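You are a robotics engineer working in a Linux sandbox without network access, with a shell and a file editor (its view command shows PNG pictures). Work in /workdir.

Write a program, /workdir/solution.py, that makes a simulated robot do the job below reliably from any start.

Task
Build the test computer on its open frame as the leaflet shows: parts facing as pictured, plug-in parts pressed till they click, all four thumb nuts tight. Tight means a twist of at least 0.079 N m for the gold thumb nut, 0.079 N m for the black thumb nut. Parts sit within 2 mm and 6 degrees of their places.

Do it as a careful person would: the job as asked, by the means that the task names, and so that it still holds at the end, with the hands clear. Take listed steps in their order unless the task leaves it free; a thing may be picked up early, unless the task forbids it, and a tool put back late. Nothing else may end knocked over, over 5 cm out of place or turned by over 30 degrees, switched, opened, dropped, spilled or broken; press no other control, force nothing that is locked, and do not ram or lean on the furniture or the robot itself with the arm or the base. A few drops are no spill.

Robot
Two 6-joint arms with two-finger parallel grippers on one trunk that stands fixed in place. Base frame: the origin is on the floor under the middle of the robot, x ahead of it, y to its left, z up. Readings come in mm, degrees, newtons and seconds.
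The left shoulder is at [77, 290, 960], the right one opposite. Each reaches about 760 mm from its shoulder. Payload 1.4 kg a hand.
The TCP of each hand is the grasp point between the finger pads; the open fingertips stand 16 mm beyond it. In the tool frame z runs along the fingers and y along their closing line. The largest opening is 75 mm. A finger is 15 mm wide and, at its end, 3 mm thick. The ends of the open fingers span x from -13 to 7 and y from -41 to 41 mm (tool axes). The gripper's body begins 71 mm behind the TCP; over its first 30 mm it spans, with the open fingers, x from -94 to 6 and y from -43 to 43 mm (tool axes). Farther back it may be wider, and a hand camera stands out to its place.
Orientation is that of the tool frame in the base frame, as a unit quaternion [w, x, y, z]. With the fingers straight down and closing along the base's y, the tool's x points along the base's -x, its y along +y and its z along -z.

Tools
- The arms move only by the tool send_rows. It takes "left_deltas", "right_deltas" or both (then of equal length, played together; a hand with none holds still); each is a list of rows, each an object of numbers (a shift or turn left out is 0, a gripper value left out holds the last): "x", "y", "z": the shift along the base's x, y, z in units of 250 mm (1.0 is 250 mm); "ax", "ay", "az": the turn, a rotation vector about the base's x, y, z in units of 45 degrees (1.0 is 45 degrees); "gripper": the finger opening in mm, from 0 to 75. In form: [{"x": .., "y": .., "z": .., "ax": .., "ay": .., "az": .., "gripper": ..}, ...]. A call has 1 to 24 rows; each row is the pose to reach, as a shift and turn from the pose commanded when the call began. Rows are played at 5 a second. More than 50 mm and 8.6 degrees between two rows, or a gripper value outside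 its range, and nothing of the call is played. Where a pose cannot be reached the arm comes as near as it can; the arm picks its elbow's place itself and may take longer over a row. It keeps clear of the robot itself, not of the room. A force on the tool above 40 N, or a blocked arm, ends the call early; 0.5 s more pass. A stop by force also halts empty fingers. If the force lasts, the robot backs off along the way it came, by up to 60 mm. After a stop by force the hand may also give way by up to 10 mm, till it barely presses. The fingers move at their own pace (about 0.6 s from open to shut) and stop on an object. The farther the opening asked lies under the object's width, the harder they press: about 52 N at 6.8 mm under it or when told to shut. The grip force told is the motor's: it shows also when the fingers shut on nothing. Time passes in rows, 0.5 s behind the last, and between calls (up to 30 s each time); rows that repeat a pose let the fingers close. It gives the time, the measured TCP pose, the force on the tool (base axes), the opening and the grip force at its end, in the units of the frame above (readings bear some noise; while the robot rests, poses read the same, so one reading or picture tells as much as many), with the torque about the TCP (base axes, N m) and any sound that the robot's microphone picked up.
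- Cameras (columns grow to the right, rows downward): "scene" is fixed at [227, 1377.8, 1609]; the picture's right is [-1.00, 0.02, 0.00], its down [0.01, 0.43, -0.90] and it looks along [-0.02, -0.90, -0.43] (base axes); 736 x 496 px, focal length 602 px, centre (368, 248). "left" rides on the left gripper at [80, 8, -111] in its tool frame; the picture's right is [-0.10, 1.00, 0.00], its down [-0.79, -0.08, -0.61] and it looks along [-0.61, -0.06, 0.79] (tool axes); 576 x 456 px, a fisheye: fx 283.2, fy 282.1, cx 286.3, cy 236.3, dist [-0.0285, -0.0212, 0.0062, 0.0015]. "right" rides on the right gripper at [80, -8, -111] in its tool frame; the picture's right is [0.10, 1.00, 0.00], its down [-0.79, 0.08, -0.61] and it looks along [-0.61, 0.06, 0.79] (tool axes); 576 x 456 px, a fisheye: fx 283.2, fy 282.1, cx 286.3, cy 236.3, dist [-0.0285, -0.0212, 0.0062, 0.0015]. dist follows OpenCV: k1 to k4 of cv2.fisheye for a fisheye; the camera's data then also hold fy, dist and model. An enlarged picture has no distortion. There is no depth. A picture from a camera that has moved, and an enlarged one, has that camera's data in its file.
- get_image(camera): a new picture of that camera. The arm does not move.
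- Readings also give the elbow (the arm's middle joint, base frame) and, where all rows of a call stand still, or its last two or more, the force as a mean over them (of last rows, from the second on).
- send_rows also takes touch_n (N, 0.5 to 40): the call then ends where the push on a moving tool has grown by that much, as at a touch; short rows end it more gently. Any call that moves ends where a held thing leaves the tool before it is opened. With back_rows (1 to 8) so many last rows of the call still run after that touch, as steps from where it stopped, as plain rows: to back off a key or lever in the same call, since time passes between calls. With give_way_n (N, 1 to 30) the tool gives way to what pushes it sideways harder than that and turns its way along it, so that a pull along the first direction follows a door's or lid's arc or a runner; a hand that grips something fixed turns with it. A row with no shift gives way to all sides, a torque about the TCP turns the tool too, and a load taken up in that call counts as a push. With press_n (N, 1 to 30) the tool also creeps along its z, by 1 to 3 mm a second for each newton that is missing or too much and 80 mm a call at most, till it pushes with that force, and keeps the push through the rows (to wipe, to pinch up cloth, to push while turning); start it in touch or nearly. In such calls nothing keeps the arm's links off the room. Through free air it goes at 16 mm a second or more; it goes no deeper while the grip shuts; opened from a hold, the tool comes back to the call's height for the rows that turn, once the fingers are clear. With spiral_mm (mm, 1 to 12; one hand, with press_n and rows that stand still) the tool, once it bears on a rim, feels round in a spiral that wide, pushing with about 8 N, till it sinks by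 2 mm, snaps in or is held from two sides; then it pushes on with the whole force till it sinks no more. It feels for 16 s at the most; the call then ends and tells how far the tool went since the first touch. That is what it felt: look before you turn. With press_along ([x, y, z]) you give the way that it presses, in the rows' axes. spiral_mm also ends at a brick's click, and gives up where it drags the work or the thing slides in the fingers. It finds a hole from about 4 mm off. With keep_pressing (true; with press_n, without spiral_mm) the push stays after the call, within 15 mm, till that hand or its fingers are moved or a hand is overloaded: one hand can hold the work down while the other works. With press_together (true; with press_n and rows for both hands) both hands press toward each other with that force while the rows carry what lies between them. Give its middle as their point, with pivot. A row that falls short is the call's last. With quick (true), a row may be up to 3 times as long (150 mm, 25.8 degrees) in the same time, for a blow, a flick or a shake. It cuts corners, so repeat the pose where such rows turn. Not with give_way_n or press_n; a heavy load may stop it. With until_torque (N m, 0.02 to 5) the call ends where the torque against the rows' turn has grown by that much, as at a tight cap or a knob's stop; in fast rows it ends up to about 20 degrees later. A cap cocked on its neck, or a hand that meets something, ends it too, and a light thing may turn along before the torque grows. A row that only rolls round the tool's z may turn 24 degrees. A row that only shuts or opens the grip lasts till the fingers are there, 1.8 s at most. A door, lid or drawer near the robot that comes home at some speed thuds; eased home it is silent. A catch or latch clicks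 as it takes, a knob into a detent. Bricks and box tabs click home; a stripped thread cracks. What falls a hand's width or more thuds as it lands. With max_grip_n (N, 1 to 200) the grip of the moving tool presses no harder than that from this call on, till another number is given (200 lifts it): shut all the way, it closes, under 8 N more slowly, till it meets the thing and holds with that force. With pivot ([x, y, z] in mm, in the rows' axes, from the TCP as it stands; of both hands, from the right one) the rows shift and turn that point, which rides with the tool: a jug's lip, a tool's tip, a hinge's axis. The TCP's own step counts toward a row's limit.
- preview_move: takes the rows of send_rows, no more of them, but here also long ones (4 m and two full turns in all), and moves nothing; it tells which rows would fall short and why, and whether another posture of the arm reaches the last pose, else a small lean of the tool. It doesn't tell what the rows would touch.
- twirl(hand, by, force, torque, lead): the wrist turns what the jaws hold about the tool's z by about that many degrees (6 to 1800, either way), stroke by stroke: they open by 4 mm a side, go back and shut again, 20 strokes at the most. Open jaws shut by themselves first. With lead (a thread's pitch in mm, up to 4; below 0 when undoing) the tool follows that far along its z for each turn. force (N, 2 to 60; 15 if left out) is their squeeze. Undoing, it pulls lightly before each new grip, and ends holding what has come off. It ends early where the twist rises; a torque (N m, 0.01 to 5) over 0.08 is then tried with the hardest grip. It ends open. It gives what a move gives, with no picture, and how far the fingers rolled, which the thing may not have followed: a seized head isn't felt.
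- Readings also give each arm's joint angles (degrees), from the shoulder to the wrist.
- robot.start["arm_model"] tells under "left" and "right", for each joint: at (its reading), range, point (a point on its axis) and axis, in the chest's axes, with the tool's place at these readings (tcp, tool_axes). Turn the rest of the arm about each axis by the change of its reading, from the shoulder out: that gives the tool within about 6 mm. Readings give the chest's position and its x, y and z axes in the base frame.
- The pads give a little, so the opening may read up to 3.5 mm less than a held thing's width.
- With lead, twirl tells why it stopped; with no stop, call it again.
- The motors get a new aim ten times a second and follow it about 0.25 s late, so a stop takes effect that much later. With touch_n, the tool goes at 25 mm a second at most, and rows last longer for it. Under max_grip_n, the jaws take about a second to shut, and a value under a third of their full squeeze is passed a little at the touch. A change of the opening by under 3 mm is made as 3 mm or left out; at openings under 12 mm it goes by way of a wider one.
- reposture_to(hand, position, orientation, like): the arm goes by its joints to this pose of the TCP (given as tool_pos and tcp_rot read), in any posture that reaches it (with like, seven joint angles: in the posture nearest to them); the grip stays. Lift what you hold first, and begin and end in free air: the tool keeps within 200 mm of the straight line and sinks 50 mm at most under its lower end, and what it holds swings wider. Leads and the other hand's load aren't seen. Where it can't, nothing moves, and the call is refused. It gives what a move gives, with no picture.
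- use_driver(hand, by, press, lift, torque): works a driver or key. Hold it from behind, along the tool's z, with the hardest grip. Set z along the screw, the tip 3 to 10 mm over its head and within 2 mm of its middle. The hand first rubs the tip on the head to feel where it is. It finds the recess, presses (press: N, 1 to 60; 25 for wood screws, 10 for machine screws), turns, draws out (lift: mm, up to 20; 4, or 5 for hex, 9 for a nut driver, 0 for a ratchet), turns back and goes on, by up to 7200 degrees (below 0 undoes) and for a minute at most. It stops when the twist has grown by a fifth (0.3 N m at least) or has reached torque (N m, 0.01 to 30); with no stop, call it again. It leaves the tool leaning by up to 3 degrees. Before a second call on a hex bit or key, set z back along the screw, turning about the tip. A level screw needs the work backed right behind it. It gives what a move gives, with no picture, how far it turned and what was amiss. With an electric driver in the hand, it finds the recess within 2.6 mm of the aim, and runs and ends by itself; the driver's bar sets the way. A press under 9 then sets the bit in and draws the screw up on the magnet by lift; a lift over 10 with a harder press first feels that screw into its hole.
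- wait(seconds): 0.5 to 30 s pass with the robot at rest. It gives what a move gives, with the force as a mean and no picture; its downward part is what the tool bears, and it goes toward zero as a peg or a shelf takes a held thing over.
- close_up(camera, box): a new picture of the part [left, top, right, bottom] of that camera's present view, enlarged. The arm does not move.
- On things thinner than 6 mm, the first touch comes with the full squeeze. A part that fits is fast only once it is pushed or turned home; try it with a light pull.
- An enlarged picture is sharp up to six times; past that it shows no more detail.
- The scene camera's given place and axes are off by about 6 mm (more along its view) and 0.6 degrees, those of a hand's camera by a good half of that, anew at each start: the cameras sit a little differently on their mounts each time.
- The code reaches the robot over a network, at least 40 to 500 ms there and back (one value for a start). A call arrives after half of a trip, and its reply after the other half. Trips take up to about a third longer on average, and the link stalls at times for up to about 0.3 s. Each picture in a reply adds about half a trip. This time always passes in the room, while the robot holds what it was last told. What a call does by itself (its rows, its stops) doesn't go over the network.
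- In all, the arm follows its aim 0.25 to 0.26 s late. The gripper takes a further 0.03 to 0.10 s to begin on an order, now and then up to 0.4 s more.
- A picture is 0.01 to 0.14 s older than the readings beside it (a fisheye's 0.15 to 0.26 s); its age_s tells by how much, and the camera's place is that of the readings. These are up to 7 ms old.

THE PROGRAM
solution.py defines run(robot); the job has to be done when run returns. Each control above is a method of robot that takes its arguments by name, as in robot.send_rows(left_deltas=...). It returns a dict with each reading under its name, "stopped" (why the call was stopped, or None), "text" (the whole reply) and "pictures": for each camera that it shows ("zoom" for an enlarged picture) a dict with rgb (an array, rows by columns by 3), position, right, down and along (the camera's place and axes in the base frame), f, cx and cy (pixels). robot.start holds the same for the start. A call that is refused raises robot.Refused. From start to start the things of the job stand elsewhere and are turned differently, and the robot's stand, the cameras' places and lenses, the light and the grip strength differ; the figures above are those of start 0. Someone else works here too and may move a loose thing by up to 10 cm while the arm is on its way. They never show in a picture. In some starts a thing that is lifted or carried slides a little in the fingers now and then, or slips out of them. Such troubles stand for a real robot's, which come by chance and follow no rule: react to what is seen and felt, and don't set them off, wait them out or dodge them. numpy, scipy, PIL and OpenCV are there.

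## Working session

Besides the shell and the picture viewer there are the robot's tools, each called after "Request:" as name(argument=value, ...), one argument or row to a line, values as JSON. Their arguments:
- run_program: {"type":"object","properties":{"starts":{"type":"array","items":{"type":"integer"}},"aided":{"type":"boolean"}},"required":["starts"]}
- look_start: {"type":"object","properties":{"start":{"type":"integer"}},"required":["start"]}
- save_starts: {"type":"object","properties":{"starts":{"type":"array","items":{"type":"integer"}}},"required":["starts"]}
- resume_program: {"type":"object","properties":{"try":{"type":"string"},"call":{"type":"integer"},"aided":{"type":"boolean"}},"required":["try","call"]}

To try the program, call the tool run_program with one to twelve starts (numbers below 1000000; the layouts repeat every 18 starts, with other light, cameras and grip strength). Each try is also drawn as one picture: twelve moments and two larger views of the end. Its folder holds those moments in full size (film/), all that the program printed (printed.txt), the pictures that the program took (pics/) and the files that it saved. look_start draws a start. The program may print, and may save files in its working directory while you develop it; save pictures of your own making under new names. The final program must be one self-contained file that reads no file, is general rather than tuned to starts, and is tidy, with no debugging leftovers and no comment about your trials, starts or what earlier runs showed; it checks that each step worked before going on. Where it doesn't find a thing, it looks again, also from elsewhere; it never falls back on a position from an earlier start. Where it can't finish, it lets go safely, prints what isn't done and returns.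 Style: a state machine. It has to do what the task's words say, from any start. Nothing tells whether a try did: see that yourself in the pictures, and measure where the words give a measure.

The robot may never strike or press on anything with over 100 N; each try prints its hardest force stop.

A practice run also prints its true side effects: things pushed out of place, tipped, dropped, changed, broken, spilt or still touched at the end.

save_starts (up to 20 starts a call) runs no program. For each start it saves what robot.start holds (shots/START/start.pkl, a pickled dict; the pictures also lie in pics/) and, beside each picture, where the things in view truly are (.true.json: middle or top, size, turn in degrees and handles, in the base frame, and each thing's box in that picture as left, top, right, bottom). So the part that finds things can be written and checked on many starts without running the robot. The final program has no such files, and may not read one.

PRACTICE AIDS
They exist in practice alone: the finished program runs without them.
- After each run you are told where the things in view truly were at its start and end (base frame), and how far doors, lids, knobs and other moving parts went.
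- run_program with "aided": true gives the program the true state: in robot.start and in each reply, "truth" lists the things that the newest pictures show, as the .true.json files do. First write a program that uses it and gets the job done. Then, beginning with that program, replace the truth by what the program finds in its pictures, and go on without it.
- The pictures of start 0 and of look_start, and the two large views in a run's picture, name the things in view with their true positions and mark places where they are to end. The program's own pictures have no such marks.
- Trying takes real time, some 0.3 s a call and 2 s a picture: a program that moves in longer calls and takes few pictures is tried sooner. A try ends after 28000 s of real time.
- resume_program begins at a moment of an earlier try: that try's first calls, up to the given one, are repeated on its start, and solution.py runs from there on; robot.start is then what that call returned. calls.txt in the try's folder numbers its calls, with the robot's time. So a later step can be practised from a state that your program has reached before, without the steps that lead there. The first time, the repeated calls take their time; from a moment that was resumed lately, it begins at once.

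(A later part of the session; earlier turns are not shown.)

View /tmp/a.png

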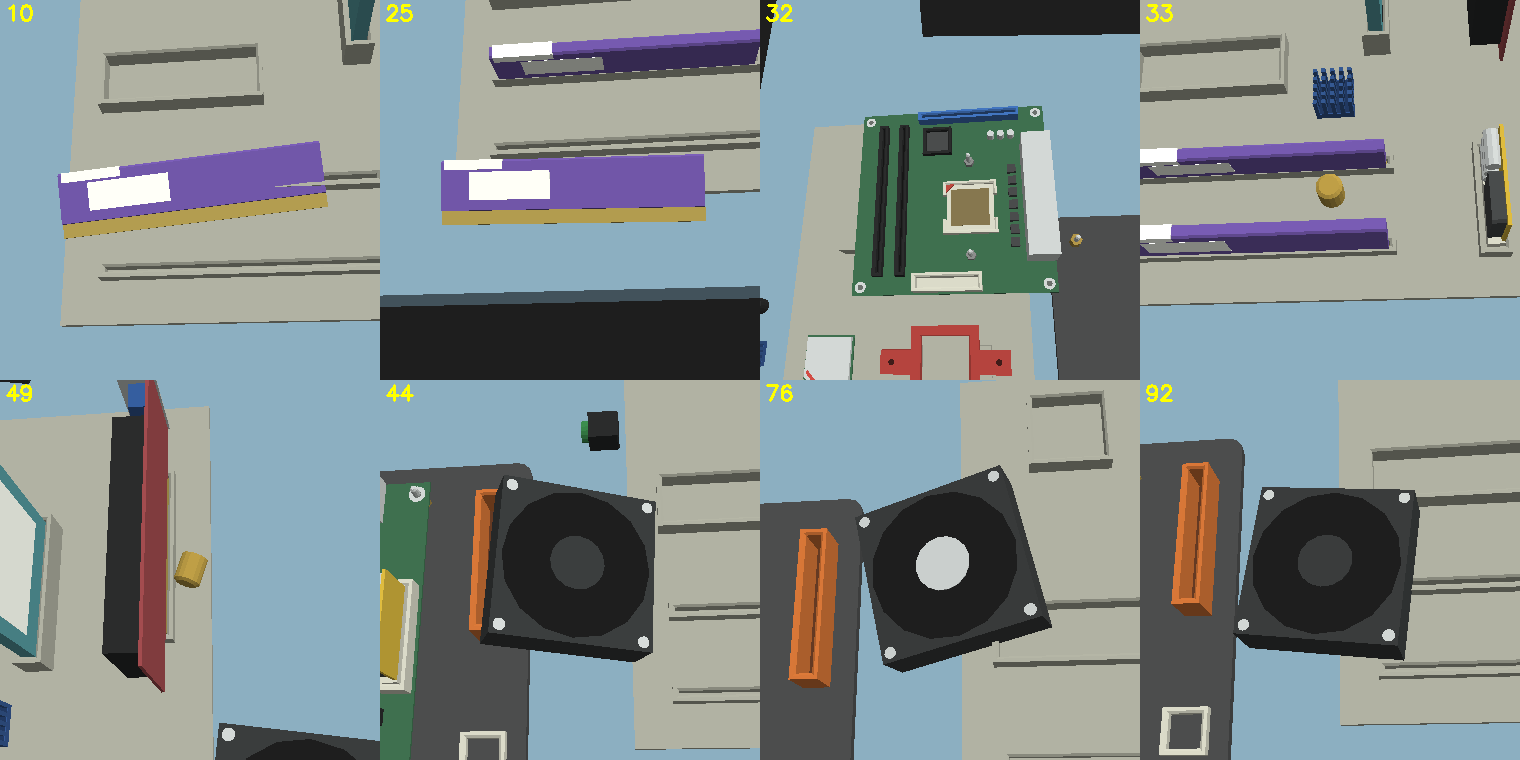

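```bash
cd /workdir; wc -l src/*.py; cat src/h_slide.py
```

```text
   146 src/a_geom.py
    77 src/b_kin.py
   540 src/c_vision.py
   212 src/d_models.py
   114 src/d_parts.py
   178 src/e_world.py
   219 src/f_arm.py
   408 src/g_sight.py
   532 src/h_plan.py
   216 src/h_slide.py
   687 src/i_skills.py
   218 src/j_job.py
  3547 total


# ------------------------------------------------- things that no grasp fits

class Chart:
    """The cheapest ways along which a thing can slide from where it lies."""

    STEP = 5

    def __init__(self, thing, relief, arms):
        hull = ConvexHull((apply(thing.pose, thing.shape.corners) - thing.middle)[:, :2])
        inner, outer = -hull.equations[:, 2].max(), np.linalg.norm(hull.points, axis=1).max()
        floor = max(relief.heights(thing.middle[:2] + 0.8 * hull.points[hull.vertices]).min() - BENCH_TOP, 0.0)
        tall, low, edge = (relief.spaces(*limits)[::self.STEP, ::self.STEP]
                           for limits in ((-np.inf, floor + 6.0), (-np.inf, floor + 2.0), (-1.0, np.inf)))
        self.points = np.moveaxis(np.indices(tall.shape), 0, -1) * self.STEP + Relief.CORNER
        reach = np.min([np.linalg.norm(self.points - arm.chain.base[:2], axis=-1) for arm in arms], axis=0)
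        danger = sum(weight * np.maximum(need - space, 0) for weight, need, space in (
            (0.6, outer + 6, tall), (6.0, inner + 2, tall), (0.2, outer + 4, low), (3.0, inner + 2, low),
            (0.5, 45, edge), (8.0, 18, edge), (0.03, reach, 520)))
        index, links = np.arange(tall.size).reshape(tall.shape), []
        for step in itertools.product(range(-2, 3), repeat=2):
            if math.gcd(*step) == 1:
                here, there = index[2:-2, 2:-2].ravel(), np.roll(index, step, (0, 1))[2:-2, 2:-2].ravel()
                worse = np.maximum(danger.flat[there] - danger.flat[here], 0)
                links.append((self.STEP * norm(step) * (1 + 0.05 * danger.flat[there]) + 4.0 * worse, here, there))
        weights, *ends = map(np.concatenate, zip(*links))
        graph = coo_matrix((weights, ends), (tall.size,) * 2)
        self.costs, self.before = dijkstra(graph, indices=self.cell(thing.middle), return_predecessors=True)

    def cell(self, point):
        cells = np.rint((point[..., :2] - Relief.CORNER) / self.STEP).astype(int)
        return np.ravel_multi_index(tuple(np.moveaxis(cells, -1, 0)), self.points.shape[:2], mode="clip")

    def legs(self, goal):
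        """Ends of straight first legs of the way to a point."""
        cells = [self.cell(goal)]
        while self.before[cells[-1]] >= 0:
            cells.append(self.before[cells[-1]])
        way = np.vstack([self.points.reshape(-1, 2)[cells[:0:-1]], goal[:2]])
        straight = [k for k in range(1, len(way)) if norm(way[k] - way[0]) < 130
                    and np.abs((way[:k] - way[0]) @ unit(way[k] - way[0])[::-1].dot(np.diag((1, -1)))).max() < 5.0]
        return [way[k] for k in sorted({math.ceil(share * max(straight, default=0)) for share in (1.0, 0.6, 0.3)})]


def tipping_path(flip):
    """Tool poses and forces that roll the flat fan up over a tray's edge, which is the y axis, with x into the tray."""
    contact, tools, forces = np.array([-80.0, 0.0, 11.0]), [], []
    for angle in range(0, 91, 10):
        axes = hand_axes(180, np.interp(angle, (0, 90), (-20, 0))) @ rz(flip)
        tools.append(pose(ry(angle) @ contact - axes @ rz(-flip) @ (2.8 if flip else 6.6, 0, TIP), axes))
        forces.append(-6.0 * unit(ry(angle) @ contact))
    return np.array(tools), np.array(forces)


@functools.lru_cache(maxsize=None)
def pointings():
    """Poses of a shut hand whose lowest point is the origin, each with its roll."""
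    result = []
    for yaw, pitch, roll in itertools.product(range(-90, 91, 15), (0, 15, 30, 45, 55, 64), (0, 60, -60, 90, -90, 115, -115)):
        axes = hand_axes(yaw, pitch) @ rz(roll)
        tips = SHUT_TIPS @ axes.T
        result.append((pose(-tips[tips[:, 2] < tips[:, 2].min() + 0.3].mean(0), axes), roll))
    return result


class Coaxer:
    """Plans to slide a thing with the fingertips until it can be grasped, or, for the flat fan, tipped up."""

    def __init__(self, planner):
        self.planner, self.scene, self.arms = planner, planner.scene, planner.arms

    def plan(self, thing):
        if not self.scene.is_loose(thing):
            return None
        relief = self.scene.relief(thing)
        if np.ptp(apply(thing.pose, thing.shape.corners)[:, 2]) > 35:
            return self.shove(thing, relief)
        chart = Chart(thing, relief, self.arms)
        if (thing.pose @ grasps_of(thing.kind).frames)[:, 2, 2].min() < -0.12:
            goal = self.handy_place(thing, relief, chart)
            return None if goal is None else self.stroke(thing, relief, chart, goal, 0.0)
        tipping = self.tipping(thing, relief, chart)
        if tipping is None:
            return None
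        goal = apply(tipping.place, (-48, 0, 0))
        askew = wrap(heading(tipping.place) - math.degrees(math.atan2(thing.pose[1, 1], thing.pose[0, 1])), 90)
        depth, along, _ = apply(inverse(tipping.place), thing.middle)
        if -64 < depth < -36 and abs(along) < 9 and abs(askew) < 16:
            return tipping
        return self.stroke(thing, relief, chart, goal, askew)

    def handy_place(self, thing, relief, chart):
        """The point nearest along the chart where the thing is easy to grasp, unless it is so where it lies."""
        points, grasps = chart.points[::3, ::3].reshape(-1, 2), grasps_of(thing.kind)
        points = points[np.argsort(chart.costs[chart.cell(points)])][6:1500]
        here = self.scene.grounded(thing)
        lying = settled(thing.kind, here, apply(here, thing.shape.corners)[:, 2].min())
        for part in [thing.middle[None, :2], *np.array_split(points, 30)]:
            places = np.array([shifted(lying if len(part) > 1 else here, np.r_[point - thing.middle[:2], 0]) for point in part])
            costs = (self.planner.taking_costs(grasps, places, relief, relief)[0] + grasps.costs).min((1, 2))
            if costs.min() < (9.0 if len(part) > 1 else 7.0):
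                return part[np.argmin(costs + chart.costs[chart.cell(part)] / 25)] if len(part) > 1 else None

    def tipping(self, thing, relief, chart):
        """The move that tips the flat fan up at the best place along the trays' edges."""
        walls = []
        for tray, frame in trays():
            corners = apply(self.scene.bench.pose @ frame, tray.solids[0].corners[4:])
            for first, last in zip(corners, np.roll(corners, -1, 0)):
                along = unit(last - first)
                axes = np.c_[np.cross(UP, along), -along, UP]
                walls += [pose(first + along * length, axes) for length in np.arange(25, norm(last - first) - 25, 4)]
        walls = np.array(walls)
        lying, standing, near = (relief.heights(placed(walls, sheet(oblong(xs, (-half, half), 0), 2.0))).max(1) - BENCH_TOP
                                 for xs, half in (((-92, -3), 44), ((2, 17), 44), ((2, 25), 54)))
        middles = placed(walls, np.array([[-48.0, 0, 0]]))[:, 0]
        aside = np.abs(np.einsum("ki,ki->k", thing.middle - middles, walls[:, :3, 1]))
        extra = chart.costs[chart.cell(middles)] / 40 + 3.0 * (near > 5) + np.minimum(aside, 12) / 8
        good = (lying < 1) & (standing < 5) & (relief.heights(middles) > BENCH_TOP - 1)
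        walls, extra, moves = walls[good], extra[good], []
        for flip, opening in ((0, 40.0), (90, 0.0), (-90, 0.0)):
            tools = tipping_path(flip)[0][::3]
            path = Grasps([shifted(tools[0], (-25, 0, 0)), *tools], [opening] * 5, np.zeros(5))
            costs = self.planner.standing_costs(path, walls, relief)[0].max(2) + extra[:, None] + abs(flip) / 30
            if np.isfinite(costs).any():
                k, side = np.unravel_index(costs.argmin(), costs.shape)
                moves.append(Move("tip_up", self.arms[side], flip, 0.0, walls[k], opening, costs.min()))
        return min(moves, key=lambda move: move.cost, default=None)

    def touches(self, thing, way):
        """Ways to set the fingertips on a thing's top, in its own frame."""
        offsets = [-5.0 * way] if thing.shape.radius < 20 else [0 * way, *(26.0 * rz(angle)[:, 0] for angle in range(0, 360, 45))]
        touches = []
        for offset in offsets:
            above = thing.middle + offset + 150.0 * UP
            drop = cast([(thing.shape, thing.pose)], above, -UP[None])[0][0]
            for pointing, roll in pointings() if np.isfinite(drop) else ():
                frame = inverse(thing.pose) @ shifted(pointing, above - drop * UP)
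                paired = thing.name == "fan" and not offset.any() and not roll
                touches.append((frame, 54.0 * paired, 0.02 * norm(offset) + 0.05 * abs(np.cross(offset, way)[2])))
        return Grasps(*zip(*touches))

    def stroke(self, thing, relief, chart, goal, askew):
        """The best straight slide along the way to a goal, which with two fingertips also turns the thing."""
        whole, moves = self.scene.relief(), []
        for end in chart.legs(goal):
            shift = np.r_[end - thing.middle[:2], 0.0]
            touches = self.touches(thing, unit(shift))
            start = self.planner.standing_costs(touches, raised(thing.pose, 3.5)[None], whole)[0][0] + touches.costs
            for paired in (False, True):
                chosen = np.isfinite(start).any(0) & ((touches.widths > 0) == paired)
                angle = paired * np.clip(askew, -15 - 0.5 * norm(shift), 15 + 0.5 * norm(shift))
                places = np.array([shifted(turned_about(thing.pose, thing.middle, rz(share * angle)), share * shift)
                                   for share in (0.25, 0.5, 0.75, 1.0)])
                some = touches.some(chosen)
                costs = start[:, chosen] + self.planner.standing_costs(some, places, relief)[0].max(0)
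                if np.isfinite(costs).any():
                    side, k = np.unravel_index(costs.argmin(), costs.shape)
                    cost = costs.min() - 12.0 * math.log(norm(shift) + 5) - 0.2 * abs(angle) - paired
                    moves.append(Move("drag", self.arms[side], some.frames[k], 0.0, places[-1], some.widths[k], cost, shift))
        return min(moves, key=lambda move: move.cost, default=None)

    def walls(self, thing):
        """Points on a thing's steep sides that a fingertip can come down to, each with a way to push there."""
        own, span = Relief([(thing.shape, thing.pose)], self.scene.bare), np.arange(-thing.shape.radius - 10, thing.shape.radius)
        for angle, aside in itertools.product(range(0, 360, 20), span[::9]):
            way = rz(angle)[:, 0]
            line = thing.middle + aside * np.cross(UP, way) + np.outer(span, way)
            heights = own.heights(line)
            steep = heights[3:] - heights[:-3] > 14
            for k in np.flatnonzero(steep[:-1] & ~steep[1:]):
                for height in {heights[k + 3] - 9.0, np.clip(BENCH_TOP + 22.0, heights[k] + 5.0, heights[k + 3] - 9.0)}:
                    start = np.r_[line[k, :2], height] - 9.0 * way
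                    (far,), _, (normal,), _ = cast([(thing.shape, thing.pose)], start, way[None])
                    if far < 20 and normal @ way < -0.75:
                        yield start, start + far * way, way

    def unease(self, thing, places, relief):
        """How hard a thing is to grasp at some places, going by its best few grasps with and without its neighbours."""
        grasps, result = grasps_of(thing.kind), 0.0
        for share, ground in ((1.0, relief), (0.4, self.scene.bare)):
            costs = (self.planner.taking_costs(grasps, places, ground, ground)[0] + grasps.costs).reshape(len(places), -1)
            result += share * np.minimum(np.sort(costs)[:, :3], 16.0).mean(1)
        return result

    def shove(self, thing, relief):
        """The sideways push after which a tall thing is likely to be easiest to grasp."""
        planner, step, pushes = self.planner, 13.0, []
        snags = relief.maps[1].take(relief.cells(apply(thing.pose, thing.kind.skin))) - apply(thing.pose, thing.kind.skin)[:, 2]
        for start, contact, way in self.walls(thing):
            places = towed(thing, contact, 6 * step * way)
            points = placed(places, thing.kind.skin)
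            snag = (relief.maps[1].take(relief.cells(points)) - points[..., 2] - np.maximum(snags, 1.0)).max(1)
            free = (snag < 6.0) & (relief.heights(points).min(1) > BENCH_TOP - 1) & [gap(thing.pose, place)[1] < 55 for place in places]
            places = places[:np.argmin([*free, False])]
            if len(places) >= 2:
                costs = np.convolve(np.r_[22.4, self.unease(thing, places, relief), 22.4], (0.3, 0.5, 0.2), "valid")
                middles = placed(places, thing.shape.middle[None])[:, 0, :2]
                reach = np.min([np.linalg.norm(middles - arm.chain.base[:2], axis=1) for arm in self.arms], axis=0)
                costs += 0.02 * np.abs(reach - 450) + 0.1 * np.maximum(reach - 640, 0)
                costs += np.maximum.accumulate(np.maximum(snag[:len(places)], 0)) + 0.03 * (contact[2] - BENCH_TOP)
                k = costs.argmin()
                pushes.append((costs[k], start, contact - start + (k + 1) * step * way, places[k]))
        whole, moves = self.scene.relief(), []
        hands = Grasps([frame for frame, _ in pointings()], np.zeros(len(pointings())), np.zeros(len(pointings())))
        for cost, start, shift, place in sorted(pushes, key=lambda push: push[0]):
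            costs = np.maximum(*(planner.standing_costs(hands, pose(point)[None], ground)[0][0]
                                 for point, ground in ((start, whole), (start + shift, relief))))
            side, k = np.unravel_index(costs.argmin(), costs.shape)
            if np.isfinite(costs.min()):
                grasp = inverse(thing.pose) @ shifted(hands.frames[k], start)
                moves.append(Move("shove", self.arms[side], grasp, 0.0, place, 0.0, cost + 0.5 * costs.min(), shift))
            if len(moves) == 12:
                break
        return min(moves, key=lambda move: move.cost, default=None)
```

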